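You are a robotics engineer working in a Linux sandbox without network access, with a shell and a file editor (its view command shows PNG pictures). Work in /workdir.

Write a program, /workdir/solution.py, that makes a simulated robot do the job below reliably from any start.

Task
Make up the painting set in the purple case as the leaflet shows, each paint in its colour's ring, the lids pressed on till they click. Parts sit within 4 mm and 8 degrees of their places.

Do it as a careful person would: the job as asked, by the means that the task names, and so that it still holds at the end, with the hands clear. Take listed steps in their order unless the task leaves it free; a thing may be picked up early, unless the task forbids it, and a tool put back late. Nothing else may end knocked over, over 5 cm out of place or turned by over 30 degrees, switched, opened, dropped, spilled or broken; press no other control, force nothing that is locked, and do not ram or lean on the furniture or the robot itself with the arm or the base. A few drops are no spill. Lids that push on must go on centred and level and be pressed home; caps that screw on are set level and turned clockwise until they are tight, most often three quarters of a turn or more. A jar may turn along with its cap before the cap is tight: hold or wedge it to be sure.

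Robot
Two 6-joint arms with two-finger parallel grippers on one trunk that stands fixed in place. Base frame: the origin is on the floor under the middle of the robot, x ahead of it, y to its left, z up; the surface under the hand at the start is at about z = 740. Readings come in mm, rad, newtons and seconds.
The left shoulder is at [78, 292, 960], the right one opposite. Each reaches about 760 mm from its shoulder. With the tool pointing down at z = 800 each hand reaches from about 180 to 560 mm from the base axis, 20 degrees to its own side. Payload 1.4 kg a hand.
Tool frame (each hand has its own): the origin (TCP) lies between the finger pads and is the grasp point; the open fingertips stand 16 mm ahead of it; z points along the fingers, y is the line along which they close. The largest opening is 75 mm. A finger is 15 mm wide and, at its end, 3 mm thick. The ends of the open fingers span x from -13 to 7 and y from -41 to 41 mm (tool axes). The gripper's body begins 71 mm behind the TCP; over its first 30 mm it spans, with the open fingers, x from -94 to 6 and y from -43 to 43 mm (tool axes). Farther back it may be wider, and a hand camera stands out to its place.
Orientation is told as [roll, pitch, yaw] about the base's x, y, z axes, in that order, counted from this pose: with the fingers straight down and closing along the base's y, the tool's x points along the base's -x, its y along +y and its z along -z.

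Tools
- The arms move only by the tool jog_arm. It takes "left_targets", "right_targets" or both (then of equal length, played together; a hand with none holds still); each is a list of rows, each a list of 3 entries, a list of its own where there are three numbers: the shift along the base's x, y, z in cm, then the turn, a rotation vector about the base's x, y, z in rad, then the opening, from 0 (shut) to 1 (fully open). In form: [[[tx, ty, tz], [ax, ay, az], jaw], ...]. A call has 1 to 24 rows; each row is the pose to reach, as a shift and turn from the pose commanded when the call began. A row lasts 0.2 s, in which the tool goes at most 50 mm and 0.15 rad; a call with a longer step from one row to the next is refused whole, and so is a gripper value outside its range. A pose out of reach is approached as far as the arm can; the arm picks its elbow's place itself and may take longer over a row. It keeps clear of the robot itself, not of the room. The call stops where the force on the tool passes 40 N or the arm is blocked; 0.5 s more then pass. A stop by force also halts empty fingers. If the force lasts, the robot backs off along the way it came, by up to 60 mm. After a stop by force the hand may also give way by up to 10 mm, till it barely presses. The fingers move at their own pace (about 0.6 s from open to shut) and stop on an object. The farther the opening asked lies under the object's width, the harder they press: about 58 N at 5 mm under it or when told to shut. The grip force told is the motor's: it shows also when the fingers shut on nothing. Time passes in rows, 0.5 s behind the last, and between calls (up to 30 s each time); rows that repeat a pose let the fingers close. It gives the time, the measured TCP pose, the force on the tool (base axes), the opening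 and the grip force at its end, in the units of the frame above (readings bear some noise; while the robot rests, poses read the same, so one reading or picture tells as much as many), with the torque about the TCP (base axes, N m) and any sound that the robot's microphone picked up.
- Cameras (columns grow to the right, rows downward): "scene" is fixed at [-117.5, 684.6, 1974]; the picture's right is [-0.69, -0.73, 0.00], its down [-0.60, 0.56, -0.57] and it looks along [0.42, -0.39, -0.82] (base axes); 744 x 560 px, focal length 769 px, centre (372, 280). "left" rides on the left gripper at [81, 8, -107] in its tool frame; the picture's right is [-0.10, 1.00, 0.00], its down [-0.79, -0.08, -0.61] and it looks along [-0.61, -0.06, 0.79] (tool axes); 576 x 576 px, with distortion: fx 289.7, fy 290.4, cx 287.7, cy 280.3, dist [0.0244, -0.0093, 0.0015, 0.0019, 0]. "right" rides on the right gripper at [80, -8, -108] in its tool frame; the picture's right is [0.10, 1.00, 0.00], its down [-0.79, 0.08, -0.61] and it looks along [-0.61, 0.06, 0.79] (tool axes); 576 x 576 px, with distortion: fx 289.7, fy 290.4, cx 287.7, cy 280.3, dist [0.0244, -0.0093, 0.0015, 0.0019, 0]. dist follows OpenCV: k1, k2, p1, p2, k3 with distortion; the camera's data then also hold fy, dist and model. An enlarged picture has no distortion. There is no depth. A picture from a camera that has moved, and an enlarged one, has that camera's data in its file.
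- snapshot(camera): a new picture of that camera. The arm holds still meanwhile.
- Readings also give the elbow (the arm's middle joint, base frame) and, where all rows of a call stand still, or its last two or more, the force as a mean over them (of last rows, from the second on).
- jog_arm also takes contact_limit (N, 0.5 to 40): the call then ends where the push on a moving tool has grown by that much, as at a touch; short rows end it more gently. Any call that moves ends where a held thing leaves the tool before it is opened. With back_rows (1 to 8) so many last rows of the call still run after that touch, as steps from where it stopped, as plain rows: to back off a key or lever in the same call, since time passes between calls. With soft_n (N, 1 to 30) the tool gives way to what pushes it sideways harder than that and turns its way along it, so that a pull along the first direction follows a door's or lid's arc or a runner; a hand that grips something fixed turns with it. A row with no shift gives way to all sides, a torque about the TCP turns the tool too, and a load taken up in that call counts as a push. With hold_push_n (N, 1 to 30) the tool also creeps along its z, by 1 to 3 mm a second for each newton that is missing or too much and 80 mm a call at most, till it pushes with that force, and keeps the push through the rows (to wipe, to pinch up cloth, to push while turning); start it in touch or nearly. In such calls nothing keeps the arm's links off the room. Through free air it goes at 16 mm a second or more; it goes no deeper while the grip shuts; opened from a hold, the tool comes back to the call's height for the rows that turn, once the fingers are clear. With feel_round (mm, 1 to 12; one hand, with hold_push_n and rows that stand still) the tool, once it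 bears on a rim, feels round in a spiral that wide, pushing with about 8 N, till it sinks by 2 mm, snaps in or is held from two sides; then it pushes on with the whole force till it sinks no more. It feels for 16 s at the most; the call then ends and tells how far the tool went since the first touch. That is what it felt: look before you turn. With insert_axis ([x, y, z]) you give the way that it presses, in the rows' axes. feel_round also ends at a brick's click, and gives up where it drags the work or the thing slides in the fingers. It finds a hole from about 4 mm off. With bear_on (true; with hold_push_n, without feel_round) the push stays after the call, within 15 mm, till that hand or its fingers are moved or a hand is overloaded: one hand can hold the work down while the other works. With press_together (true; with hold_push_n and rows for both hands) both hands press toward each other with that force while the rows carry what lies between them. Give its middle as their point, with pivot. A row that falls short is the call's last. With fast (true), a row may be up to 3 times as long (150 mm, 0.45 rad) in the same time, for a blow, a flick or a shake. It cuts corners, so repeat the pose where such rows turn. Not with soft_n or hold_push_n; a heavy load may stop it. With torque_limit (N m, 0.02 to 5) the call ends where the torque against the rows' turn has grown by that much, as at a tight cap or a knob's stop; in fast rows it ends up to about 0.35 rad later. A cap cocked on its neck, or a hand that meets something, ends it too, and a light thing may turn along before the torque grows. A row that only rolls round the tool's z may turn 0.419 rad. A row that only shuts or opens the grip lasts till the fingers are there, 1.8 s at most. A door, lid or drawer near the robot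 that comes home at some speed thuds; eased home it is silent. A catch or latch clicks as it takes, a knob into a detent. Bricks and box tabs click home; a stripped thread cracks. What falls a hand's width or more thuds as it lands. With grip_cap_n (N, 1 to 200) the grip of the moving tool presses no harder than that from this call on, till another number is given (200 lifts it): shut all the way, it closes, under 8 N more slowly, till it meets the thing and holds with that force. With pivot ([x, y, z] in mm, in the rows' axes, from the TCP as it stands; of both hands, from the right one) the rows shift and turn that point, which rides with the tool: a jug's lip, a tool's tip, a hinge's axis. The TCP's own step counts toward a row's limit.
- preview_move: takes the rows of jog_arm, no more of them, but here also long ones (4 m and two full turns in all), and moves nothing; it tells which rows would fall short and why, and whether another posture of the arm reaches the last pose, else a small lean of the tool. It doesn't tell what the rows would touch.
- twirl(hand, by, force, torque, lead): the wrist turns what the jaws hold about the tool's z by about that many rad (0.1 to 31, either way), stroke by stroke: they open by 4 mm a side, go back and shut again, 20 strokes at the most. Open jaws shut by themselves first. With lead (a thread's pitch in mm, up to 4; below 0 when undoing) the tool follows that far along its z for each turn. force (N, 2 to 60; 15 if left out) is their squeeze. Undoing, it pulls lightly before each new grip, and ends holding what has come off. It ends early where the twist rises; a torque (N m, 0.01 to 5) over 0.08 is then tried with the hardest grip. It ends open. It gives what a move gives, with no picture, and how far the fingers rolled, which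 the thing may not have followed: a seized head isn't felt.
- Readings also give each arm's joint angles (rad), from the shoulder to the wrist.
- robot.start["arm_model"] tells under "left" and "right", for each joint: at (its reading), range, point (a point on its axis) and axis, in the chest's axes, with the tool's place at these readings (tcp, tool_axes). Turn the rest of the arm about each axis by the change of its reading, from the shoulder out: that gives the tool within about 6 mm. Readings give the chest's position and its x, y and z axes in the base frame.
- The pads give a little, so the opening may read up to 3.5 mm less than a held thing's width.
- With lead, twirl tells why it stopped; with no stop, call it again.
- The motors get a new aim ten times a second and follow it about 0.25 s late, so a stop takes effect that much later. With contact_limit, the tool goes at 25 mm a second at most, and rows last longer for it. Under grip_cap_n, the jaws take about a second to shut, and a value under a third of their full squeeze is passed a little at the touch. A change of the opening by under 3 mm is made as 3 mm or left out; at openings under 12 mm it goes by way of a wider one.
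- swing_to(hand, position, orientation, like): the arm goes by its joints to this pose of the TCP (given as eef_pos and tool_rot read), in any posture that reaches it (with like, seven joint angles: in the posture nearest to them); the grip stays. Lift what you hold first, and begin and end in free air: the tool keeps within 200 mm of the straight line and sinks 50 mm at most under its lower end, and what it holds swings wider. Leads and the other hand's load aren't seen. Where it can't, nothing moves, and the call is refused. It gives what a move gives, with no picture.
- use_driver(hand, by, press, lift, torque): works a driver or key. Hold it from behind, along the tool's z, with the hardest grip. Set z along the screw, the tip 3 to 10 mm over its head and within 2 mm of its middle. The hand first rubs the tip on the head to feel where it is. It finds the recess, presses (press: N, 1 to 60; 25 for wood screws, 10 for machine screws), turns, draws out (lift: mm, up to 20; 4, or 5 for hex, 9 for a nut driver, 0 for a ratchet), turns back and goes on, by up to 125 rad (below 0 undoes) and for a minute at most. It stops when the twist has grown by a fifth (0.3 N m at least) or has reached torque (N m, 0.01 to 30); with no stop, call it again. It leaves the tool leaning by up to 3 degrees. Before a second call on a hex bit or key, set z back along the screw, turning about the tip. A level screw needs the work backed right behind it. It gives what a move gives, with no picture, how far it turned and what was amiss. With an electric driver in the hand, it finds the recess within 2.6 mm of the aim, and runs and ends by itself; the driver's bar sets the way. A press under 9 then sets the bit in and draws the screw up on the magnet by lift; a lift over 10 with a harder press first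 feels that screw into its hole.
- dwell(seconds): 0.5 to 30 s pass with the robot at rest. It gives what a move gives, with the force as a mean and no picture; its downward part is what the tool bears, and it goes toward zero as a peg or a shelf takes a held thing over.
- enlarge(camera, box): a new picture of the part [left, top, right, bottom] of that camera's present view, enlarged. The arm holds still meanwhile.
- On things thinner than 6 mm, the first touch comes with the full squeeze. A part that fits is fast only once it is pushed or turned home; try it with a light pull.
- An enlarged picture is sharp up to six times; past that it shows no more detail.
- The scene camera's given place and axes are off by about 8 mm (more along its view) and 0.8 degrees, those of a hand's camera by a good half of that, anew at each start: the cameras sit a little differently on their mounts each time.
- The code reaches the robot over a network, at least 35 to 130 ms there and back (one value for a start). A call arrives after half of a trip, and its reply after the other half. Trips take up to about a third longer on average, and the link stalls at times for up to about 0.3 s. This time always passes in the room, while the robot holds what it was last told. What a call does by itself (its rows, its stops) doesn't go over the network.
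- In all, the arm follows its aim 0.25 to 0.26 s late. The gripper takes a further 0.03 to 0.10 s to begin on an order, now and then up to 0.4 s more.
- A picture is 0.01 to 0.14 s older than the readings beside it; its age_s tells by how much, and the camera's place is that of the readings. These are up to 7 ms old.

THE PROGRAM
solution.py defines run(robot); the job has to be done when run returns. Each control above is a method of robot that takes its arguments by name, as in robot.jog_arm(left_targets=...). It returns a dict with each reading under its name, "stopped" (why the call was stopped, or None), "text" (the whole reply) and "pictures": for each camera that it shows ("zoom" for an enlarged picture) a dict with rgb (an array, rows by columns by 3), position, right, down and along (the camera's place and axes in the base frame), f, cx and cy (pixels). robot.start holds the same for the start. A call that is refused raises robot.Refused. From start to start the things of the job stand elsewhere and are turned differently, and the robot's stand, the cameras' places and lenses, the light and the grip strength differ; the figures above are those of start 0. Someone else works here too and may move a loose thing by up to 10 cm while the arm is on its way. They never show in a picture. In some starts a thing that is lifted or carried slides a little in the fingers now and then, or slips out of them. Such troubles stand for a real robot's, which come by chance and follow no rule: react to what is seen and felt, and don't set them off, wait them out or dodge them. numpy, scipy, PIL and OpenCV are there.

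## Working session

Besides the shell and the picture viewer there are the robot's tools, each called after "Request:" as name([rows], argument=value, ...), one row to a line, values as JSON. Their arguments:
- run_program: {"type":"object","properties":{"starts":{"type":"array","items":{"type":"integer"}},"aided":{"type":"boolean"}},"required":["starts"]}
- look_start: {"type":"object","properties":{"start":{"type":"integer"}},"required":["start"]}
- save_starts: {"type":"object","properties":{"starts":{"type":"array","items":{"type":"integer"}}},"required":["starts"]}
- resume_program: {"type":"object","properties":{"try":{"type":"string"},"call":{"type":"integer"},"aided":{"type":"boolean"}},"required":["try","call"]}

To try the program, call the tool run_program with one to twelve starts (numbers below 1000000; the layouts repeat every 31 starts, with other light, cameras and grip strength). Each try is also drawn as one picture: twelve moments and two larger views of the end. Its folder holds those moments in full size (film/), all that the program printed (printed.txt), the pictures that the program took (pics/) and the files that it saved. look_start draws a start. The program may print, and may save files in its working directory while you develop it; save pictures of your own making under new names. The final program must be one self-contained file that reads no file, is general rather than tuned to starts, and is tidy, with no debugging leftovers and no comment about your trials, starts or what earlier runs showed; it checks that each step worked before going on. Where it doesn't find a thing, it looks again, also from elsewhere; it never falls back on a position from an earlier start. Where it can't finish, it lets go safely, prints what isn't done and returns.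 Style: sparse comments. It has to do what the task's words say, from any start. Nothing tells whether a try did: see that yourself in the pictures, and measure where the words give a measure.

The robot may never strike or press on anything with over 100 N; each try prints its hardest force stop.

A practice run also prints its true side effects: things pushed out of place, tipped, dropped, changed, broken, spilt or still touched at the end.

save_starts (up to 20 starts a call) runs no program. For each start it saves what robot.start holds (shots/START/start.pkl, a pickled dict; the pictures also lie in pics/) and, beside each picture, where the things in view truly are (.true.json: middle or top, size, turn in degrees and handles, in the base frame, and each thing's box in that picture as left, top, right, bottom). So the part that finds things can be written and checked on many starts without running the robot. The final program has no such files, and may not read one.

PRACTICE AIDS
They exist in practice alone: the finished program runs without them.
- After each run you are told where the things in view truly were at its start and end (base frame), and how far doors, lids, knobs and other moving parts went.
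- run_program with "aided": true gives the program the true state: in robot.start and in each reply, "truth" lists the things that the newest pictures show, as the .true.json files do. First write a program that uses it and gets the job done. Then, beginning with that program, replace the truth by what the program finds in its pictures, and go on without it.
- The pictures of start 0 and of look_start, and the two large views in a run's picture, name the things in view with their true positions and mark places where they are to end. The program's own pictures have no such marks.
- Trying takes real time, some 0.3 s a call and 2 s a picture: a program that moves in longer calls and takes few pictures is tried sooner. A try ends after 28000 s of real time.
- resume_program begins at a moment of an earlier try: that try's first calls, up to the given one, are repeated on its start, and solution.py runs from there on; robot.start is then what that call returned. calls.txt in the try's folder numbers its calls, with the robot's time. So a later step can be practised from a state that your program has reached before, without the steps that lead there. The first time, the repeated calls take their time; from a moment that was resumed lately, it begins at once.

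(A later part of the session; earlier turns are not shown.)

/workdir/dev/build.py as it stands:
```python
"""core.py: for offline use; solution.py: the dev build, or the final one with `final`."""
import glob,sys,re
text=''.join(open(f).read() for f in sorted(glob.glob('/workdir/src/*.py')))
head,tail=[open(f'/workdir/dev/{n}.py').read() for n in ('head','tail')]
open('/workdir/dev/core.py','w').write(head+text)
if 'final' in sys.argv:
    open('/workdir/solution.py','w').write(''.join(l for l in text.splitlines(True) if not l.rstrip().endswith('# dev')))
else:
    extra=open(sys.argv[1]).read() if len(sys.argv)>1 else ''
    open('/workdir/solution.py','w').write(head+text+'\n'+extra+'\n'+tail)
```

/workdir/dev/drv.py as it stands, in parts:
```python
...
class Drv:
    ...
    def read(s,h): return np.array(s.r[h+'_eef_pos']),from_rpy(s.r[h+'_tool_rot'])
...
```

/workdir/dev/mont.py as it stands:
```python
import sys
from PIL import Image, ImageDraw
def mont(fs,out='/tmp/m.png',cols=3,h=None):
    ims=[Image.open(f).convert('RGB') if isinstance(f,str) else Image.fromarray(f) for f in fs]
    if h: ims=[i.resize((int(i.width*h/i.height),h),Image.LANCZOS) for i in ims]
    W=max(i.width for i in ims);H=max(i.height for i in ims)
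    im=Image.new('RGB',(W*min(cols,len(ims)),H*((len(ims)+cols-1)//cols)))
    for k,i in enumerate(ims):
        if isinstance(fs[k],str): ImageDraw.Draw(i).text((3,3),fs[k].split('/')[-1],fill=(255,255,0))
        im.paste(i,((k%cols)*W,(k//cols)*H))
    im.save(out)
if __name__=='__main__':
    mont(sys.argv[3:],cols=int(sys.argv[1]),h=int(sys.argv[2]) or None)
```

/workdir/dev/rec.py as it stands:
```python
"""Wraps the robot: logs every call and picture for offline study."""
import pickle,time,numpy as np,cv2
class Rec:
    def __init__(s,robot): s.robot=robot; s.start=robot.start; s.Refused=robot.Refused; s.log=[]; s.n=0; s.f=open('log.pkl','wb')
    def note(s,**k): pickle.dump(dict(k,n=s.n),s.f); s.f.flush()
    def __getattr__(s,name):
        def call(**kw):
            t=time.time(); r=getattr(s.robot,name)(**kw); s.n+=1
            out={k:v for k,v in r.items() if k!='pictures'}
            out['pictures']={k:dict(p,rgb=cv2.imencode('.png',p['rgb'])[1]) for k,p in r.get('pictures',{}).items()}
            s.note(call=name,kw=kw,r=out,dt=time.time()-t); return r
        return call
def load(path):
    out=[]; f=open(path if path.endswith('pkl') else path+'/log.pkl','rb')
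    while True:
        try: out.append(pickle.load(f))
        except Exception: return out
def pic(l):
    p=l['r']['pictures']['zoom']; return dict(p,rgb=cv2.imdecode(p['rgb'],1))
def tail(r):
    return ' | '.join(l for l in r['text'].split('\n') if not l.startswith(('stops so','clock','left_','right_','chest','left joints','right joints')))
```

Request:
run_program(starts=[154,155,159,160,162,163,165,167,176,181,183,184], aided=true)

```text
start 154: the program ran to its end; ended at 692 s after 344 calls; force stops 0; side effects: none; picture: runs/044_start154/film.png
truly, at the start (base frame, mm): painting set case middle [362.0, 64.0, 749.0], turned -100.0 degrees; chunky plaster star middle [321.0, 530.0, 749.0], turned -88.0 degrees; chunky plaster butterfly middle [625.0, 351.0, 749.0], turned 123.0 degrees; chunky plaster daisy middle [561.0, 527.0, 749.0], turned 75.0 degrees; chunky plaster frog middle [596.0, 183.0, 749.0], turned 148.0 degrees; chunky plaster heart middle [614.0, 88.0, 749.0], turned -141.0 degrees; chunky plaster paw middle [447.0, 286.0, 752.0], turned 79.0 degrees; red paint pot middle [629.0, -91.0, 755.0], turned 73.0 degrees; yellow paint pot middle [711.0, -188.0, 755.0], turned -26.0 degrees; green paint pot middle [564.0, -61.0, 755.0], turned 88.0 degrees; blue paint pot middle [475.0, -279.0, 755.0], turned 51.0 degrees; pink paint pot middle [623.0, -185.0, 755.0], turned 17.0 degrees; chunky paint brush middle [268.0, 396.0, 757.0], turned 167.0 degrees; chunky paint brush middle [311.0, 386.0, 757.0], turned 167.0 degrees; paint pot lid middle [460.0, -167.0, 746.0], turned -17.0 degrees; paint pot lid middle [564.0, -320.0, 746.0], turned 70.0 degrees
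truly, at the end (base frame, mm): painting set case middle [361.0, 64.0, 749.0], turned -100.0 degrees; chunky plaster star middle [376.0, 129.0, 757.0], turned -173.0 degrees; chunky plaster butterfly middle [362.0, 65.0, 757.0], turned -101.0 degrees; chunky plaster daisy middle [352.0, -4.0, 757.0], turned -40.0 degrees; chunky plaster frog middle [315.0, 143.0, 757.0], turned -101.0 degrees; chunky plaster heart middle [300.0, 74.0, 757.0], turned -101.0 degrees; chunky plaster paw middle [289.0, 8.0, 757.0], turned -100.0 degrees; red paint pot middle [448.0, 162.0, 763.0], turned 102.0 degrees; yellow paint pot middle [438.0, 108.0, 763.0], turned -45.0 degrees; green paint pot middle [428.0, 52.0, 763.0], turned 19.0 degrees; blue paint pot middle [418.0, -3.0, 763.0], turned -10.0 degrees; pink paint pot middle [407.0, -58.0, 763.0], turned -45.0 degrees; chunky paint brush middle [356.0, 195.0, 753.0], turned 80.0 degrees; chunky paint brush middle [310.0, -57.0, 753.0], turned 80.0 degrees; paint pot lid middle [438.0, 108.0, 775.0], turned -18.0 degrees; paint pot lid middle [418.0, -3.0, 775.0], turned 119.0 degrees
heart: it is not where it was
[124] SETBACK heart it is not where it was
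The set is made up.
[344] clock 692.30

start 155: the program ran to its end; ended at 755 s after 387 calls; force stops 0; side effects: none; picture: runs/044_start155/film.png
truly, at the start (base frame, mm): painting set case middle [519.0, 75.0, 749.0], turned -90.0 degrees; chunky plaster star middle [751.0, 430.0, 749.0], turned -16.0 degrees; chunky plaster butterfly middle [330.0, -10.0, 749.0], turned 98.0 degrees; chunky plaster daisy middle [692.0, 288.0, 749.0], turned 69.0 degrees; chunky plaster frog middle [670.0, 529.0, 749.0], turned -77.0 degrees; chunky plaster heart middle [681.0, 101.0, 749.0], turned -42.0 degrees; chunky plaster paw middle [469.0, 498.0, 752.0], turned 176.0 degrees; red paint pot middle [381.0, -142.0, 755.0], turned 10.0 degrees; yellow paint pot middle [419.0, -233.0, 755.0], turned 163.0 degrees; green paint pot middle [623.0, -226.0, 755.0], turned -80.0 degrees; blue paint pot middle [711.0, 17.0, 755.0], turned 70.0 degrees; pink paint pot middle [689.0, -153.0, 755.0], turned -175.0 degrees; chunky paint brush middle [356.0, 398.0, 757.0], turned -174.0 degrees; chunky paint brush middle [400.0, 403.0, 757.0], turned -174.0 degrees; paint pot lid middle [373.0, 76.0, 746.0], turned -158.0 degrees; paint pot lid middle [365.0, -302.0, 746.0], turned -96.0 degrees
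truly, at the end (base frame, mm): painting set case middle [519.0, 72.0, 749.0], turned -90.0 degrees; chunky plaster star middle [526.0, 140.0, 757.0], turned -91.0 degrees; chunky plaster butterfly middle [521.0, 72.0, 757.0], turned -91.0 degrees; chunky plaster daisy middle [521.0, 4.0, 757.0], turned -30.0 degrees; chunky plaster frog middle [460.0, 141.0, 757.0], turned -90.0 degrees; chunky plaster heart middle [457.0, 70.0, 757.0], turned -91.0 degrees; chunky plaster paw middle [458.0, 3.0, 757.0], turned -90.0 degrees; red paint pot middle [588.0, 183.0, 763.0], turned 20.0 degrees; yellow paint pot middle [588.0, 127.0, 763.0], turned 153.0 degrees; green paint pot middle [588.0, 72.0, 763.0], turned -40.0 degrees; blue paint pot middle [587.0, 16.0, 763.0], turned 60.0 degrees; pink paint pot middle [586.0, -40.0, 763.0], turned 156.0 degrees; chunky paint brush middle [490.0, -56.0, 753.0], turned -90.0 degrees; chunky paint brush middle [491.0, 200.0, 753.0], turned -91.0 degrees; paint pot lid middle [588.0, 127.0, 775.0], turned -148.0 degrees; paint pot lid middle [588.0, 72.0, 775.0], turned -6.0 degrees
daisy: stopped in row 7 (left hand): the held thing left the tool; the commanded pose is now the measured one
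[151] SETBACK daisy stopped in row 7 (left hand): 
daisy: it has left the fingers
[151] SETBACK daisy it has left the fingers
The set is made up.
[387] clock 755.50

start 159: the program ran to its end; ended at 801 s after 382 calls; force stops 0; side effects: none; picture: runs/044_start159/film.png
truly, at the start (base frame, mm): painting set case middle [531.0, 75.0, 749.0], turned -92.0 degrees; chunky plaster star middle [596.0, 576.0, 749.0], turned 2.0 degrees; chunky plaster butterfly middle [729.0, 412.0, 749.0], turned 43.0 degrees; chunky plaster daisy middle [483.0, 547.0, 749.0], turned -4.0 degrees; chunky plaster frog middle [696.0, 325.0, 749.0], turned -116.0 degrees; chunky plaster heart middle [489.0, 372.0, 752.0], turned 106.0 degrees; chunky plaster paw middle [537.0, 468.0, 752.0], turned 14.0 degrees; red paint pot middle [718.0, 120.0, 755.0], turned -159.0 degrees; yellow paint pot middle [381.0, -121.0, 755.0], turned 91.0 degrees; green paint pot middle [707.0, -78.0, 755.0], turned 162.0 degrees; blue paint pot middle [379.0, -342.0, 755.0], turned 143.0 degrees; pink paint pot middle [426.0, -243.0, 755.0], turned 120.0 degrees; chunky paint brush middle [366.0, 358.0, 757.0], turned 173.0 degrees; chunky paint brush middle [410.0, 353.0, 757.0], turned 173.0 degrees; paint pot lid middle [708.0, -254.0, 746.0], turned -46.0 degrees; paint pot lid middle [663.0, -347.0, 746.0], turned -161.0 degrees
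truly, at the end (base frame, mm): painting set case middle [528.0, 75.0, 749.0], turned -93.0 degrees; chunky plaster star middle [537.0, 141.0, 757.0], turned -93.0 degrees; chunky plaster butterfly middle [530.0, 75.0, 757.0], turned -93.0 degrees; chunky plaster daisy middle [529.0, 6.0, 757.0], turned -93.0 degrees; chunky plaster frog middle [473.0, 145.0, 757.0], turned -92.0 degrees; chunky plaster heart middle [467.0, 76.0, 757.0], turned -93.0 degrees; chunky plaster paw middle [466.0, 8.0, 757.0], turned -92.0 degrees; red paint pot middle [601.0, 182.0, 763.0], turned 138.0 degrees; yellow paint pot middle [599.0, 126.0, 763.0], turned 39.0 degrees; green paint pot middle [596.0, 71.0, 763.0], turned 152.0 degrees; blue paint pot middle [593.0, 16.0, 763.0], turned 107.0 degrees; pink paint pot middle [591.0, -40.0, 763.0], turned 148.0 degrees; chunky paint brush middle [506.0, 204.0, 753.0], turned -93.0 degrees; chunky paint brush middle [494.0, -52.0, 753.0], turned -93.0 degrees; paint pot lid middle [593.0, 16.0, 775.0], turned -39.0 degrees; paint pot lid middle [591.0, -40.0, 775.0], turned 153.0 degrees
red: it is not where it was
[204] SETBACK red it is not where it was
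The set is made up.
[381] clock 801.40

start 160: the program ran to its end; ended at 844 s after 430 calls; force stops 0; side effects: none; picture: runs/044_start160/film.png
truly, at the start (base frame, mm): painting set case middle [519.0, 25.0, 749.0], turned -90.0 degrees; chunky plaster star middle [697.0, 148.0, 749.0], turned 8.0 degrees; chunky plaster butterfly middle [720.0, -3.0, 749.0], turned -83.0 degrees; chunky plaster daisy middle [724.0, 348.0, 749.0], turned 131.0 degrees; chunky plaster frog middle [458.0, 440.0, 752.0], turned -9.0 degrees; chunky plaster heart middle [574.0, 537.0, 749.0], turned -57.0 degrees; chunky plaster paw middle [386.0, 490.0, 749.0], turned 159.0 degrees; red paint pot middle [796.0, -340.0, 755.0], turned 179.0 degrees; yellow paint pot middle [385.0, -300.0, 755.0], turned 122.0 degrees; green paint pot middle [688.0, -151.0, 755.0], turned 40.0 degrees; blue paint pot middle [374.0, -74.0, 755.0], turned 49.0 degrees; pink paint pot middle [507.0, -361.0, 755.0], turned -142.0 degrees; chunky paint brush middle [363.0, 284.0, 757.0], turned -180.0 degrees; chunky paint brush middle [407.0, 284.0, 757.0], turned -180.0 degrees; paint pot lid middle [709.0, -257.0, 746.0], turned -147.0 degrees; paint pot lid middle [360.0, -10.0, 746.0], turned 99.0 degrees
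truly, at the end (base frame, mm): painting set case middle [516.0, 23.0, 749.0], turned -91.0 degrees; chunky plaster star middle [522.0, 92.0, 757.0], turned -19.0 degrees; chunky plaster butterfly middle [519.0, 24.0, 757.0], turned -91.0 degrees; chunky plaster daisy middle [519.0, -46.0, 757.0], turned 89.0 degrees; chunky plaster frog middle [458.0, 93.0, 757.0], turned -95.0 degrees; chunky plaster heart middle [455.0, 22.0, 757.0], turned -92.0 degrees; chunky plaster paw middle [455.0, -45.0, 757.0], turned -91.0 degrees; red paint pot middle [587.0, 133.0, 763.0], turned 139.0 degrees; yellow paint pot middle [586.0, 77.0, 763.0], turned 99.0 degrees; green paint pot middle [585.0, 22.0, 763.0], turned 41.0 degrees; blue paint pot middle [584.0, -34.0, 763.0], turned 78.0 degrees; pink paint pot middle [583.0, -90.0, 763.0], turned -150.0 degrees; chunky paint brush middle [490.0, 151.0, 753.0], turned -91.0 degrees; chunky paint brush middle [486.0, -105.0, 753.0], turned -91.0 degrees; paint pot lid middle [585.0, 22.0, 775.0], turned -148.0 degrees; paint pot lid middle [586.0, 77.0, 775.0], turned 88.0 degrees
daisy: stopped in row 9 (left hand): the held thing left the tool; the commanded pose is now the measured one
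[99] SETBACK daisy stopped in row 9 (left hand): 
The set is made up.
[430] clock 844.40

start 162: the program ran to its end; ended at 803 s after 382 calls; force stops 0; side effects: none; picture: runs/044_start162/film.png
truly, at the start (base frame, mm): painting set case middle [576.0, -14.0, 749.0], turned -85.0 degrees; chunky plaster star middle [401.0, 178.0, 749.0], turned -177.0 degrees; chunky plaster butterfly middle [346.0, 98.0, 749.0], turned 30.0 degrees; chunky plaster daisy middle [610.0, 291.0, 749.0], turned 86.0 degrees; chunky plaster frog middle [619.0, 217.0, 749.0], turned -75.0 degrees; chunky plaster heart middle [668.0, 372.0, 749.0], turned 123.0 degrees; chunky plaster paw middle [346.0, 457.0, 749.0], turned 58.0 degrees; red paint pot middle [780.0, -381.0, 755.0], turned -146.0 degrees; yellow paint pot middle [311.0, 21.0, 755.0], turned 46.0 degrees; green paint pot middle [420.0, -272.0, 755.0], turned -104.0 degrees; blue paint pot middle [567.0, -239.0, 755.0], turned -25.0 degrees; pink paint pot middle [410.0, -176.0, 755.0], turned -106.0 degrees; chunky paint brush middle [306.0, 334.0, 757.0], turned -176.0 degrees; chunky paint brush middle [350.0, 337.0, 757.0], turned -176.0 degrees; paint pot lid middle [329.0, -102.0, 746.0], turned -67.0 degrees; paint pot lid middle [596.0, -320.0, 746.0], turned -154.0 degrees
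truly, at the end (base frame, mm): painting set case middle [564.0, -13.0, 749.0], turned -86.0 degrees; chunky plaster star middle [564.0, 53.0, 757.0], turned -157.0 degrees; chunky plaster butterfly middle [566.0, -10.0, 757.0], turned -85.0 degrees; chunky plaster daisy middle [573.0, -81.0, 757.0], turned 95.0 degrees; chunky plaster frog middle [500.0, 50.0, 757.0], turned -85.0 degrees; chunky plaster heart middle [502.0, -18.0, 757.0], turned -86.0 degrees; chunky plaster paw middle [511.0, -86.0, 757.0], turned -86.0 degrees; red paint pot middle [624.0, 104.0, 763.0], turned -30.0 degrees; yellow paint pot middle [628.0, 48.0, 763.0], turned 141.0 degrees; green paint pot middle [632.0, -7.0, 763.0], turned -77.0 degrees; blue paint pot middle [636.0, -63.0, 763.0], turned 1.0 degrees; pink paint pot middle [641.0, -119.0, 763.0], turned -113.0 degrees; chunky paint brush middle [526.0, 113.0, 753.0], turned 94.0 degrees; chunky paint brush middle [547.0, -143.0, 753.0], turned 94.0 degrees; paint pot lid middle [624.0, 104.0, 775.0], turned -31.0 degrees; paint pot lid middle [636.0, -63.0, 775.0], turned -179.0 degrees
The set is made up.
[382] clock 802.90

start 163: the program ran to its end; ended at 828 s after 393 calls; force stops 0; side effects: none; picture: runs/044_start163/film.png
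truly, at the start (base frame, mm): painting set case middle [512.0, -4.0, 749.0], turned -6.0 degrees; chunky plaster star middle [475.0, 379.0, 752.0], turned -160.0 degrees; chunky plaster butterfly middle [539.0, 164.0, 749.0], turned -147.0 degrees; chunky plaster daisy middle [629.0, 286.0, 749.0], turned -179.0 degrees; chunky plaster frog middle [627.0, 208.0, 749.0], turned -61.0 degrees; chunky plaster heart middle [669.0, 393.0, 749.0], turned 70.0 degrees; chunky plaster paw middle [310.0, 226.0, 749.0], turned 134.0 degrees; yellow paint pot middle [415.0, -420.0, 755.0], turned 79.0 degrees; green paint pot middle [553.0, -214.0, 755.0], turned 30.0 degrees; blue paint pot middle [594.0, -304.0, 755.0], turned 126.0 degrees; pink paint pot middle [614.0, -224.0, 755.0], turned 138.0 degrees; chunky paint brush middle [308.0, 371.0, 757.0], turned 169.0 degrees; chunky paint brush middle [351.0, 363.0, 757.0], turned 169.0 degrees; paint pot lid middle [757.0, -354.0, 746.0], turned -155.0 degrees; paint pot lid middle [476.0, -420.0, 746.0], turned 65.0 degrees; paint pot lid middle [351.0, -199.0, 746.0], turned 101.0 degrees
truly, at the end (base frame, mm): painting set case middle [507.0, -7.0, 749.0], turned -6.0 degrees; chunky plaster star middle [439.0, 2.0, 757.0], turned 139.0 degrees; chunky plaster butterfly middle [506.0, -6.0, 757.0], turned -6.0 degrees; chunky plaster daisy middle [576.0, -11.0, 757.0], turned 174.0 degrees; chunky plaster frog middle [434.0, -61.0, 757.0], turned -6.0 degrees; chunky plaster heart middle [504.0, -70.0, 757.0], turned -5.0 degrees; chunky plaster paw middle [569.0, -73.0, 757.0], turned -7.0 degrees; yellow paint pot middle [458.0, 66.0, 763.0], turned 94.0 degrees; green paint pot middle [513.0, 61.0, 763.0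], turned 66.0 degrees; blue paint pot middle [570.0, 55.0, 763.0], turned 160.0 degrees; pink paint pot middle [626.0, 50.0, 763.0], turned 173.0 degrees; chunky paint brush middle [377.0, -23.0, 753.0], turned -6.0 degrees; chunky paint brush middle [633.0, -47.0, 753.0], turned 175.0 degrees; paint pot lid middle [403.0, 72.0, 775.0], turned -161.0 degrees; paint pot lid middle [458.0, 66.0, 775.0], turned 29.0 degrees; paint pot lid middle [570.0, 55.0, 775.0], turned 146.0 degrees
frog: it is not where it was
[173] SETBACK frog it is not where it was
The set is made up.
[393] clock 827.70

start 165: the program ran to its end; ended at 881 s after 425 calls; force stops 0; side effects: none; picture: runs/044_start165/film.png
truly, at the start (base frame, mm): painting set case middle [557.0, 108.0, 749.0], turned -174.0 degrees; chunky plaster star middle [680.0, 600.0, 749.0], turned -80.0 degrees; chunky plaster butterfly middle [487.0, 287.0, 749.0], turned 155.0 degrees; chunky plaster daisy middle [501.0, 628.0, 749.0], turned 35.0 degrees; chunky plaster frog middle [341.0, 112.0, 749.0], turned -99.0 degrees; chunky plaster heart middle [328.0, 306.0, 749.0], turned -163.0 degrees; chunky plaster paw middle [366.0, 570.0, 749.0], turned -18.0 degrees; red paint pot middle [394.0, -254.0, 755.0], turned -148.0 degrees; yellow paint pot middle [590.0, -290.0, 755.0], turned -51.0 degrees; green paint pot middle [476.0, -190.0, 755.0], turned -155.0 degrees; blue paint pot middle [490.0, -128.0, 755.0], turned 24.0 degrees; pink paint pot middle [565.0, -212.0, 755.0], turned -13.0 degrees; chunky paint brush middle [374.0, 436.0, 757.0], turned 170.0 degrees; chunky paint brush middle [417.0, 428.0, 757.0], turned 170.0 degrees; paint pot lid middle [336.0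, -52.0, 746.0], turned 89.0 degrees; paint pot lid middle [474.0, -296.0, 746.0], turned 64.0 degrees
truly, at the end (base frame, mm): painting set case middle [559.0, 108.0, 749.0], turned -174.0 degrees; chunky plaster star middle [627.0, 110.0, 757.0], turned -174.0 degrees; chunky plaster butterfly middle [561.0, 106.0, 757.0], turned -174.0 degrees; chunky plaster daisy middle [492.0, 97.0, 757.0], turned -54.0 degrees; chunky plaster frog middle [620.0, 175.0, 757.0], turned -174.0 degrees; chunky plaster heart middle [550.0, 170.0, 757.0], turned -174.0 degrees; chunky plaster paw middle [485.0, 160.0, 757.0], turned -174.0 degrees; red paint pot middle [677.0, 53.0, 763.0], turned -174.0 degrees; yellow paint pot middle [622.0, 47.0, 763.0], turned -36.0 degrees; green paint pot middle [567.0, 41.0, 763.0], turned -146.0 degrees; blue paint pot middle [510.0, 36.0, 763.0], turned 60.0 degrees; pink paint pot middle [454.0, 29.0, 763.0], turned 4.0 degrees; chunky paint brush middle [683.0, 149.0, 753.0], turned 6.0 degrees; chunky paint brush middle [428.0, 123.0, 753.0], turned 6.0 degrees; paint pot lid middle [677.0, 53.0, 775.0], turned -6.0 degrees; paint pot lid middle [454.0, 29.0, 775.0], turned -40.0 degrees
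brush: there is no way to take it
[213] SETBACK brush there is no way to take it
The set is made up.
[425] clock 880.70

start 167: the program ran to its end; ended at 651 s after 311 calls; force stops 0; side effects: none; picture: runs/044_start167/film.png
truly, at the start (base frame, mm): painting set case middle [369.0, -25.0, 749.0], turned -90.0 degrees; chunky plaster star middle [366.0, 365.0, 752.0], turned -179.0 degrees; chunky plaster butterfly middle [528.0, 16.0, 749.0], turned 147.0 degrees; chunky plaster daisy middle [447.0, 414.0, 751.0], turned 154.0 degrees; chunky plaster frog middle [578.0, 350.0, 749.0], turned 82.0 degrees; chunky plaster heart middle [340.0, 191.0, 752.0], turned -35.0 degrees; chunky plaster paw middle [381.0, 490.0, 749.0], turned 97.0 degrees; red paint pot middle [571.0, -163.0, 755.0], turned 35.0 degrees; yellow paint pot middle [563.0, -438.0, 755.0], turned 174.0 degrees; green paint pot middle [363.0, -234.0, 755.0], turned -88.0 degrees; blue paint pot middle [638.0, -305.0, 755.0], turned 142.0 degrees; pink paint pot middle [432.0, -366.0, 755.0], turned -85.0 degrees; chunky paint brush middle [202.0, 290.0, 757.0], turned 174.0 degrees; chunky paint brush middle [246.0, 286.0, 757.0], turned 174.0 degrees; paint pot lid middle [266.0, -297.0, 746.0], turned 90.0 degrees; paint pot lid middle [554.0, -98.0, 746.0], turned 164.0 degrees
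truly, at the end (base frame, mm): painting set case middle [369.0, -25.0, 749.0], turned -90.0 degrees; chunky plaster star middle [371.0, 43.0, 757.0], turned 125.0 degrees; chunky plaster butterfly middle [369.0, -24.0, 757.0], turned -91.0 degrees; chunky plaster daisy middle [372.0, -94.0, 757.0], turned 90.0 degrees; chunky plaster frog middle [308.0, 42.0, 757.0], turned -90.0 degrees; chunky plaster heart middle [306.0, -26.0, 757.0], turned -90.0 degrees; chunky plaster paw middle [309.0, -93.0, 757.0], turned -90.0 degrees; red paint pot middle [436.0, 87.0, 763.0], turned 37.0 degrees; yellow paint pot middle [436.0, 31.0, 763.0], turned -125.0 degrees; green paint pot middle [436.0, -25.0, 763.0], turned -147.0 degrees; blue paint pot middle [436.0, -81.0, 763.0], turned 83.0 degrees; pink paint pot middle [437.0, -136.0, 763.0], turned -164.0 degrees; chunky paint brush middle [340.0, 103.0, 753.0], turned 90.0 degrees; chunky paint brush middle [340.0, -154.0, 753.0], turned -90.0 degrees; paint pot lid middle [436.0, -81.0, 775.0], turned -29.0 degrees; paint pot lid middle [436.0, 87.0, 775.0], turned 114.0 degrees
The set is made up.
[311] clock 650.60

start 176: the program ran to its end; ended at 671 s after 326 calls; force stops 0; side effects: none; picture: runs/044_start176/film.png
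truly, at the start (base frame, mm): painting set case middle [434.0, -19.0, 749.0], turned -177.0 degrees; chunky plaster star middle [571.0, 231.0, 749.0], turned 16.0 degrees; chunky plaster butterfly middle [190.0, -71.0, 749.0], turned 55.0 degrees; chunky plaster daisy middle [444.0, 310.0, 752.0], turned 95.0 degrees; chunky plaster frog middle [409.0, 431.0, 749.0], turned -10.0 degrees; chunky plaster heart middle [217.0, 99.0, 749.0], turned 165.0 degrees; chunky plaster paw middle [423.0, 170.0, 752.0], turned -33.0 degrees; red paint pot middle [391.0, -207.0, 755.0], turned -129.0 degrees; yellow paint pot middle [590.0, -313.0, 755.0], turned 106.0 degrees; green paint pot middle [272.0, -244.0, 755.0], turned -168.0 degrees; blue paint pot middle [404.0, -320.0, 755.0], turned 19.0 degrees; pink paint pot middle [558.0, -406.0, 755.0], turned -152.0 degrees; chunky paint brush middle [212.0, 283.0, 757.0], turned -165.0 degrees; chunky paint brush middle [255.0, 295.0, 757.0], turned -165.0 degrees; paint pot lid middle [399.0, -380.0, 746.0], turned 66.0 degrees; paint pot lid middle [204.0, -163.0, 746.0], turned -36.0 degrees
truly, at the end (base frame, mm): painting set case middle [434.0, -18.0, 749.0], turned -177.0 degrees; chunky plaster star middle [500.0, -15.0, 757.0], turned 39.0 degrees; chunky plaster butterfly middle [435.0, -19.0, 757.0], turned -177.0 degrees; chunky plaster daisy middle [366.0, -26.0, 757.0], turned 63.0 degrees; chunky plaster frog middle [499.0, 45.0, 757.0], turned -177.0 degrees; chunky plaster heart middle [428.0, 43.0, 757.0], turned -177.0 degrees; chunky plaster paw middle [362.0, 38.0, 757.0], turned -177.0 degrees; red paint pot middle [550.0, -79.0, 763.0], turned -158.0 degrees; yellow paint pot middle [493.0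, -82.0, 763.0], turned 39.0 degrees; green paint pot middle [437.0, -86.0, 763.0], turned 116.0 degrees; blue paint pot middle [381.0, -89.0, 763.0], turned -47.0 degrees; chunky paint brush middle [561.0, 18.0, 753.0], turned 3.0 degrees; chunky paint brush middle [304.0, 3.0, 753.0], turned -176.0 degrees; paint pot lid middle [493.0, -82.0, 775.0], turned -61.0 degrees; paint pot lid middle [550.0, -79.0, 775.0], turned -144.0 degrees; paint pot lid middle [326.0, -92.0, 775.0], turned -92.0 degrees
frog: it is not where it was
[43] SETBACK frog it is not where it was
The set is made up.
[326] clock 670.60

start 181: the program ran to its end; ended at 697 s after 336 calls; force stops 0; side effects: none; picture: runs/044_start181/film.png
truly, at the start (base frame, mm): painting set case middle [369.0, -75.0, 749.0], turned -90.0 degrees; chunky plaster star middle [214.0, 33.0, 749.0], turned -19.0 degrees; chunky plaster butterfly middle [452.0, 213.0, 752.0], turned 29.0 degrees; chunky plaster daisy middle [190.0, 135.0, 749.0], turned -163.0 degrees; chunky plaster frog middle [437.0, 396.0, 749.0], turned 110.0 degrees; chunky plaster heart middle [553.0, 121.0, 749.0], turned 101.0 degrees; chunky plaster paw middle [269.0, 140.0, 749.0], turned 94.0 degrees; red paint pot middle [332.0, -403.0, 755.0], turned 107.0 degrees; yellow paint pot middle [481.0, -336.0, 755.0], turned 88.0 degrees; green paint pot middle [244.0, -377.0, 755.0], turned 150.0 degrees; blue paint pot middle [493.0, -429.0, 755.0], turned 162.0 degrees; pink paint pot middle [340.0, -312.0, 755.0], turned -59.0 degrees; chunky paint brush middle [217.0, 287.0, 757.0], turned 173.0 degrees; chunky paint brush middle [261.0, 282.0, 757.0], turned 173.0 degrees; paint pot lid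 middle [442.0, -550.0, 746.0], turned -115.0 degrees; paint pot lid middle [535.0, -248.0, 746.0], turned 34.0 degrees
truly, at the end (base frame, mm): painting set case middle [369.0, -75.0, 749.0], turned -90.0 degrees; chunky plaster star middle [370.0, -5.0, 757.0], turned 54.0 degrees; chunky plaster butterfly middle [370.0, -74.0, 757.0], turned -90.0 degrees; chunky plaster daisy middle [372.0, -144.0, 757.0], turned 30.0 degrees; chunky plaster frog middle [310.0, -6.0, 757.0], turned -90.0 degrees; chunky plaster heart middle [306.0, -77.0, 757.0], turned -90.0 degrees; chunky plaster paw middle [309.0, -143.0, 757.0], turned -90.0 degrees; red paint pot middle [437.0, 36.0, 763.0], turned 48.0 degrees; yellow paint pot middle [437.0, -20.0, 763.0], turned 18.0 degrees; green paint pot middle [436.0, -76.0, 763.0], turned 142.0 degrees; blue paint pot middle [437.0, -132.0, 763.0], turned 81.0 degrees; pink paint pot middle [436.0, -187.0, 763.0], turned -151.0 degrees; chunky paint brush middle [340.0, 53.0, 753.0], turned 90.0 degrees; chunky paint brush middle [340.0, -203.0, 753.0], turned -90.0 degrees; paint pot lid middle [437.0, 36.0, 775.0], turned 135.0 degrees; paint pot lid middle [437.0, -132.0, 775.0], turned -95.0 degrees
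frog: stopped in row 11 (left hand): the held thing left the tool; the commanded pose is now the measured one
[58] SETBACK frog stopped in row 11 (left hand):
The set is made up.
[336] clock 696.60

start 183: the program ran to its end; ended at 683 s after 333 calls; force stops 0; side effects: none; picture: runs/044_start183/film.png
truly, at the start (base frame, mm): painting set case middle [358.0, 130.0, 749.0], turned -91.0 degrees; chunky plaster star middle [483.0, 601.0, 749.0], turned -14.0 degrees; chunky plaster butterfly middle [202.0, 220.0, 749.0], turned -48.0 degrees; chunky plaster daisy middle [551.0, 412.0, 749.0], turned -2.0 degrees; chunky plaster frog middle [414.0, 525.0, 752.0], turned 153.0 degrees; chunky plaster heart middle [474.0, 388.0, 751.0], turned 27.0 degrees; chunky plaster paw middle [584.0, 524.0, 749.0], turned -3.0 degrees; red paint pot middle [199.0, 89.0, 755.0], turned -140.0 degrees; yellow paint pot middle [536.0, -13.0, 755.0], turned -131.0 degrees; green paint pot middle [204.0, -307.0, 755.0], turned -125.0 degrees; blue paint pot middle [332.0, -340.0, 755.0], turned 103.0 degrees; pink paint pot middle [498.0, -94.0, 755.0], turned -17.0 degrees; chunky paint brush middle [231.0, 404.0, 757.0], turned 177.0 degrees; chunky paint brush middle [275.0, 401.0, 757.0], turned 177.0 degrees; paint pot lid middle [556.0, 156.0, 746.0], turned -121.0 degrees; paint pot lid middle [324.0, -179.0, 746.0], turned 21.0 degrees
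truly, at the end (base frame, mm): painting set case middle [358.0, 130.0, 749.0], turned -91.0 degrees; chunky plaster star middle [364.0, 197.0, 757.0], turned -91.0 degrees; chunky plaster butterfly middle [360.0, 132.0, 757.0], turned -91.0 degrees; chunky plaster daisy middle [360.0, 62.0, 757.0], turned -91.0 degrees; chunky plaster frog middle [299.0, 200.0, 757.0], turned -91.0 degrees; chunky plaster heart middle [297.0, 129.0, 757.0], turned -91.0 degrees; chunky plaster paw middle [297.0, 62.0, 757.0], turned -91.0 degrees; red paint pot middle [428.0, 241.0, 763.0], turned 146.0 degrees; yellow paint pot middle [427.0, 185.0, 763.0], turned 137.0 degrees; green paint pot middle [426.0, 129.0, 763.0], turned 46.0 degrees; blue paint pot middle [426.0, 73.0, 763.0], turned 41.0 degrees; pink paint pot middle [424.0, 17.0, 763.0], turned -69.0 degrees; chunky paint brush middle [333.0, 259.0, 753.0], turned 89.0 degrees; chunky paint brush middle [328.0, 3.0, 753.0], turned -91.0 degrees; paint pot lid middle [427.0, 185.0, 775.0], turned -92.0 degrees; paint pot lid middle [426.0, 73.0, 775.0], turned 121.0 degrees
The set is made up.
[333] clock 683.30

start 184: the program ran to its end; ended at 700 s after 349 calls; force stops 0; side effects: none; picture: runs/044_start184/film.png
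truly, at the start (base frame, mm): painting set case middle [394.0, 126.0, 749.0], turned -177.0 degrees; chunky plaster star middle [528.0, 364.0, 749.0], turned 163.0 degrees; chunky plaster butterfly middle [565.0, 544.0, 749.0], turned 137.0 degrees; chunky plaster daisy middle [231.0, 613.0, 749.0], turned 101.0 degrees; chunky plaster frog middle [425.0, 648.0, 749.0], turned -150.0 degrees; chunky plaster heart middle [349.0, 342.0, 752.0], turned -94.0 degrees; chunky plaster paw middle [359.0, 419.0, 752.0], turned 170.0 degrees; red paint pot middle [224.0, -278.0, 755.0], turned -128.0 degrees; yellow paint pot middle [417.0, -147.0, 755.0], turned 33.0 degrees; green paint pot middle [330.0, -226.0, 755.0], turned -84.0 degrees; blue paint pot middle [544.0, -320.0, 755.0], turned 134.0 degrees; pink paint pot middle [350.0, -75.0, 755.0], turned 106.0 degrees; chunky paint brush middle [208.0, 487.0, 757.0], turned 177.0 degrees; chunky paint brush middle [252.0, 485.0, 757.0], turned 177.0 degrees; paint pot lid middle [281.0, -135.0, 746.0], turned -136.0 degrees; paint pot lid middle [511.0, -240.0, 746.0], turned -146.0 degrees
truly, at the end (base frame, mm): painting set case middle [394.0, 126.0, 749.0], turned -177.0 degrees; chunky plaster star middle [460.0, 126.0, 757.0], turned 111.0 degrees; chunky plaster butterfly middle [396.0, 125.0, 757.0], turned -177.0 degrees; chunky plaster daisy middle [326.0, 119.0, 757.0], turned -116.0 degrees; chunky plaster frog middle [459.0, 189.0, 757.0], turned -175.0 degrees; chunky plaster heart middle [389.0, 186.0, 757.0], turned -177.0 degrees; chunky plaster paw middle [322.0, 182.0, 757.0], turned -176.0 degrees; red paint pot middle [509.0, 65.0, 763.0], turned -103.0 degrees; yellow paint pot middle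 [454.0, 60.0, 763.0], turned -33.0 degrees; green paint pot middle [398.0, 58.0, 763.0], turned -152.0 degrees; blue paint pot middle [342.0, 55.0, 763.0], turned 48.0 degrees; chunky paint brush middle [520.0, 162.0, 753.0], turned -177.0 degrees; chunky paint brush middle [265.0, 146.0, 753.0], turned 4.0 degrees; paint pot lid middle [454.0, 60.0, 775.0], turned 178.0 degrees; paint pot lid middle [286.0, 52.0, 775.0], turned 117.0 degrees; paint pot lid middle [342.0, 55.0, 775.0], turned -171.0 degrees
heart: it is not where it was
[74] SETBACK heart it is not where it was
The set is made up.
[349] clock 700.10
```

```bash
cd /workdir; cat dev/endv.py; python3 dev/endv.py 044; grep -n -B12 -A12 "SETBACK" runs/044_start165/notes.txt | cut -c1-170
```

```text
"""endv.py PREFIX: each run's last hand picture, cut to the case"""
import sys,glob,json,cv2,numpy as np; sys.path.insert(0,'/workdir/dev')
from mont import mont
ims=[]
for d in sorted(glob.glob('/workdir/runs/'+sys.argv[1]+'*')):
    f=sorted(glob.glob(d+'/pics/*zoom*.png'),key=lambda f:int(f.split('/')[-1].split('_')[0]))[-1]
    im=cv2.imread(f)[...,::-1].copy(); r,g,b=np.moveaxis(im.astype(float)+3,-1,0)
    m=cv2.morphologyEx(((b>1.5*g)&(r>1.15*g)&(b>r)).astype(np.uint8),cv2.MORPH_CLOSE,np.ones((9,9)))
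    n,lab,st,_=cv2.connectedComponentsWithStats(m); x,y,w,h=st[1+st[1:,4].argmax(),:4]
    s=max(w,h)//2+22; cx,cy=x+w//2,y+h//2
    im=cv2.resize(cv2.getRectSubPix(im,(int(2*s),int(2*s)),(float(cx),float(cy))),(480,480),interpolation=cv2.INTER_CUBIC)
    im=(255*(im/255.)**0.8).astype(np.uint8)
    cv2.putText(im,d.split('/')[-1],(4,18),0,.6,(255,255,0),2); ims.append(im)
mont(ims,cols=4)
185-[202] PLAN frog [341.4 114.5] left 34.00 frog 2.36
186-[204] confirm frog [0.5 0.  0.2] [ 0.2 -0.2 -0.1] 0.83 0.64 1.00
187-[204] around [-0.5  1.3 -1.7] 1.23 [-0.2  0.  -0. ] miss [-1.1  1.3 -1.9] [ 1.3 -1.4  1.6]
188-[205] gripped 41.40 42.92 20.30
189-[206] in hand [ 0.1 -0.4 -0.3] [-0.  -0.3 -1.1] 0.84 0.67 2
190-[206] sides [inf 0.9]
191-[209] in hand [ 0.  -0.  -0.1] [-0.1  0.   0. ] 0.74 0.68 1
192-[210] case left 141 0.71
193-[210] poise [ 1.  -0.5  2.6] [-0.1 -0.4  0.1] miss [ 1.4 -0.1  1.9]
194-[211] EDGE frog u [-0.9  0.4] end [ 0.3 -0.2 -8.2] [ 0.1  0.2 -0.2]
195-[213] case left 164 0.69
196-[213] seated frog [ 1.3 -0.6  0.3] [ 1.6 -0.3 -0. ] 0.88 1.00 1.00
197:[213] SETBACK brush there is no way to take it
198-[216] case left 454 0.92
199-[216] seated star [ 0.4 -1.3  0.3] [ 0.2  0.5 -0.1] 0.96 1.00 1.00
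200-[216] seated butterfly [ 0.9 -1.2 -0.1] [-0.3 -0.1 -0.2] 0.93 1.00 1.00
201-[216] seated daisy [ 0.1 -1.3  0.1] [-0.1 -0.   0.2] 0.98 1.00 1.00
202-[216] seated frog [ 0.6  0.2 -0.2] [ 1.2 -0.4 -0.8] 0.97 1.00 1.00
203-[216] seated heart [-0.5  0.1  0.1] [0.3 0.  0.5] 0.99 1.00 1.00
204-[216] seated paw [ 0.3 -1.  -0.3] [-0.  -0.7  1.1] 0.95 1.00 1.00
205-[216] PLAN brush [419.4 426.1] left 12.00 slot 2 3.05
206-[218] lying brush [-2.3  1.7  4.6] 751.19 0.93 0.93 1.00
207-[219] lying brush [0.  0.1 0.1] 751.28 0.94 0.94 1.00
208-[219] PLAN brush [417.1 427.9] left 12.00 slot 2 1.86
209-[221] confirm brush [-0.1 -0.3 -1.4] [-0.2  0.   0.2] 0.92 0.74 1.00
```

View /tmp/m.png

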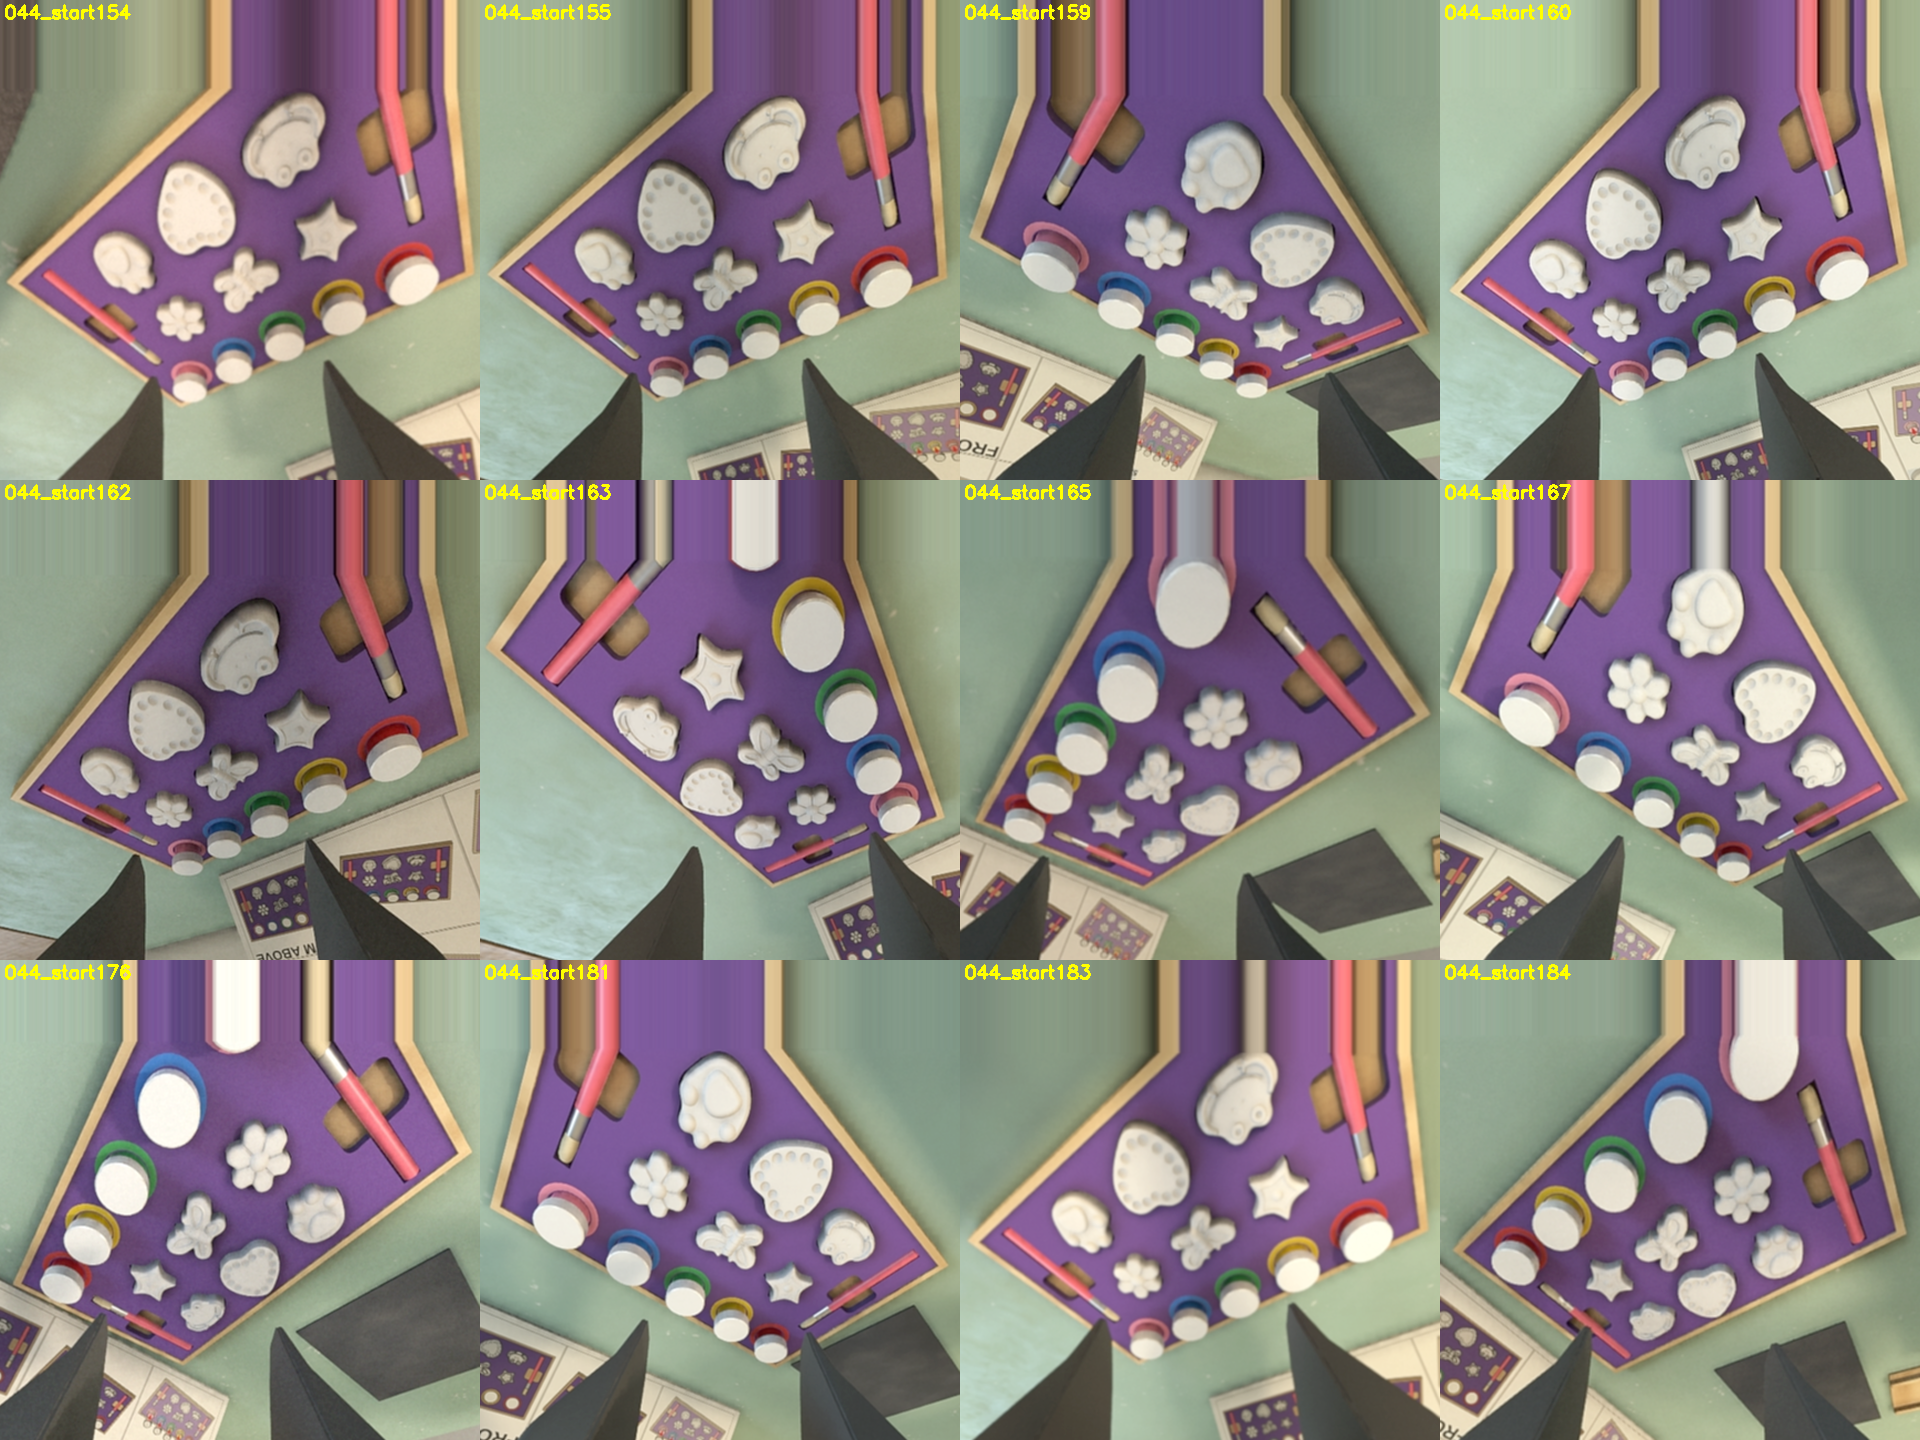

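```bash
cd /workdir; python3 dev/build.py final; python3 -c "import ast;ast.parse(open('solution.py').read())"; grep -c -E "\bnote\(|\bshow\(" solution.py; cp solution.py dev/final_045.py; for d in runs/044*; do echo -n "$d "; grep -c "snap" $d/calls.txt; done; head -c 600 runs/044_start184/calls.txt
```

```text
0
runs/044_start154 0
runs/044_start155 0
runs/044_start159 0
runs/044_start160 0
runs/044_start162 0
runs/044_start163 0
runs/044_start165 0
runs/044_start167 0
runs/044_start176 0
runs/044_start181 0
runs/044_start183 0
runs/044_start184 0
1 1.5 s swing_to
2 3.2 s swing_to
3 3.3 s enlarge
4 4.2 s enlarge
5 6.3 s swing_to
6 8.9 s jog_arm
7 9.0 s enlarge
8 13.9 s jog_arm
9 13.9 s enlarge
10 17.6 s jog_arm
11 17.7 s enlarge
12 22.2 s jog_arm
13 22.2 s enlarge
14 25.5 s jog_arm
15 25.6 s enlarge
16 29.3 s jog_arm
17 31.2 s swing_to
18 33.1 s swing_to
19 36.9 s jog_arm
20 37.0 s enlarge
21 41.1 s jog_arm
22 41.2 s enlarge
23 44.3 s jog_arm
24 44.3 s enlarge
25 48.2 s jog_arm
26 48.3 s enlarge
27 51.2 s jog_arm
28 51.3 s enlarge
29 54.7 s jog_arm
30 56.6 s swing_to
31 56.7 s enlarge
32 56.9 s enlarge
33 57.1 s enlarge
34 57.3 s enlarg
```

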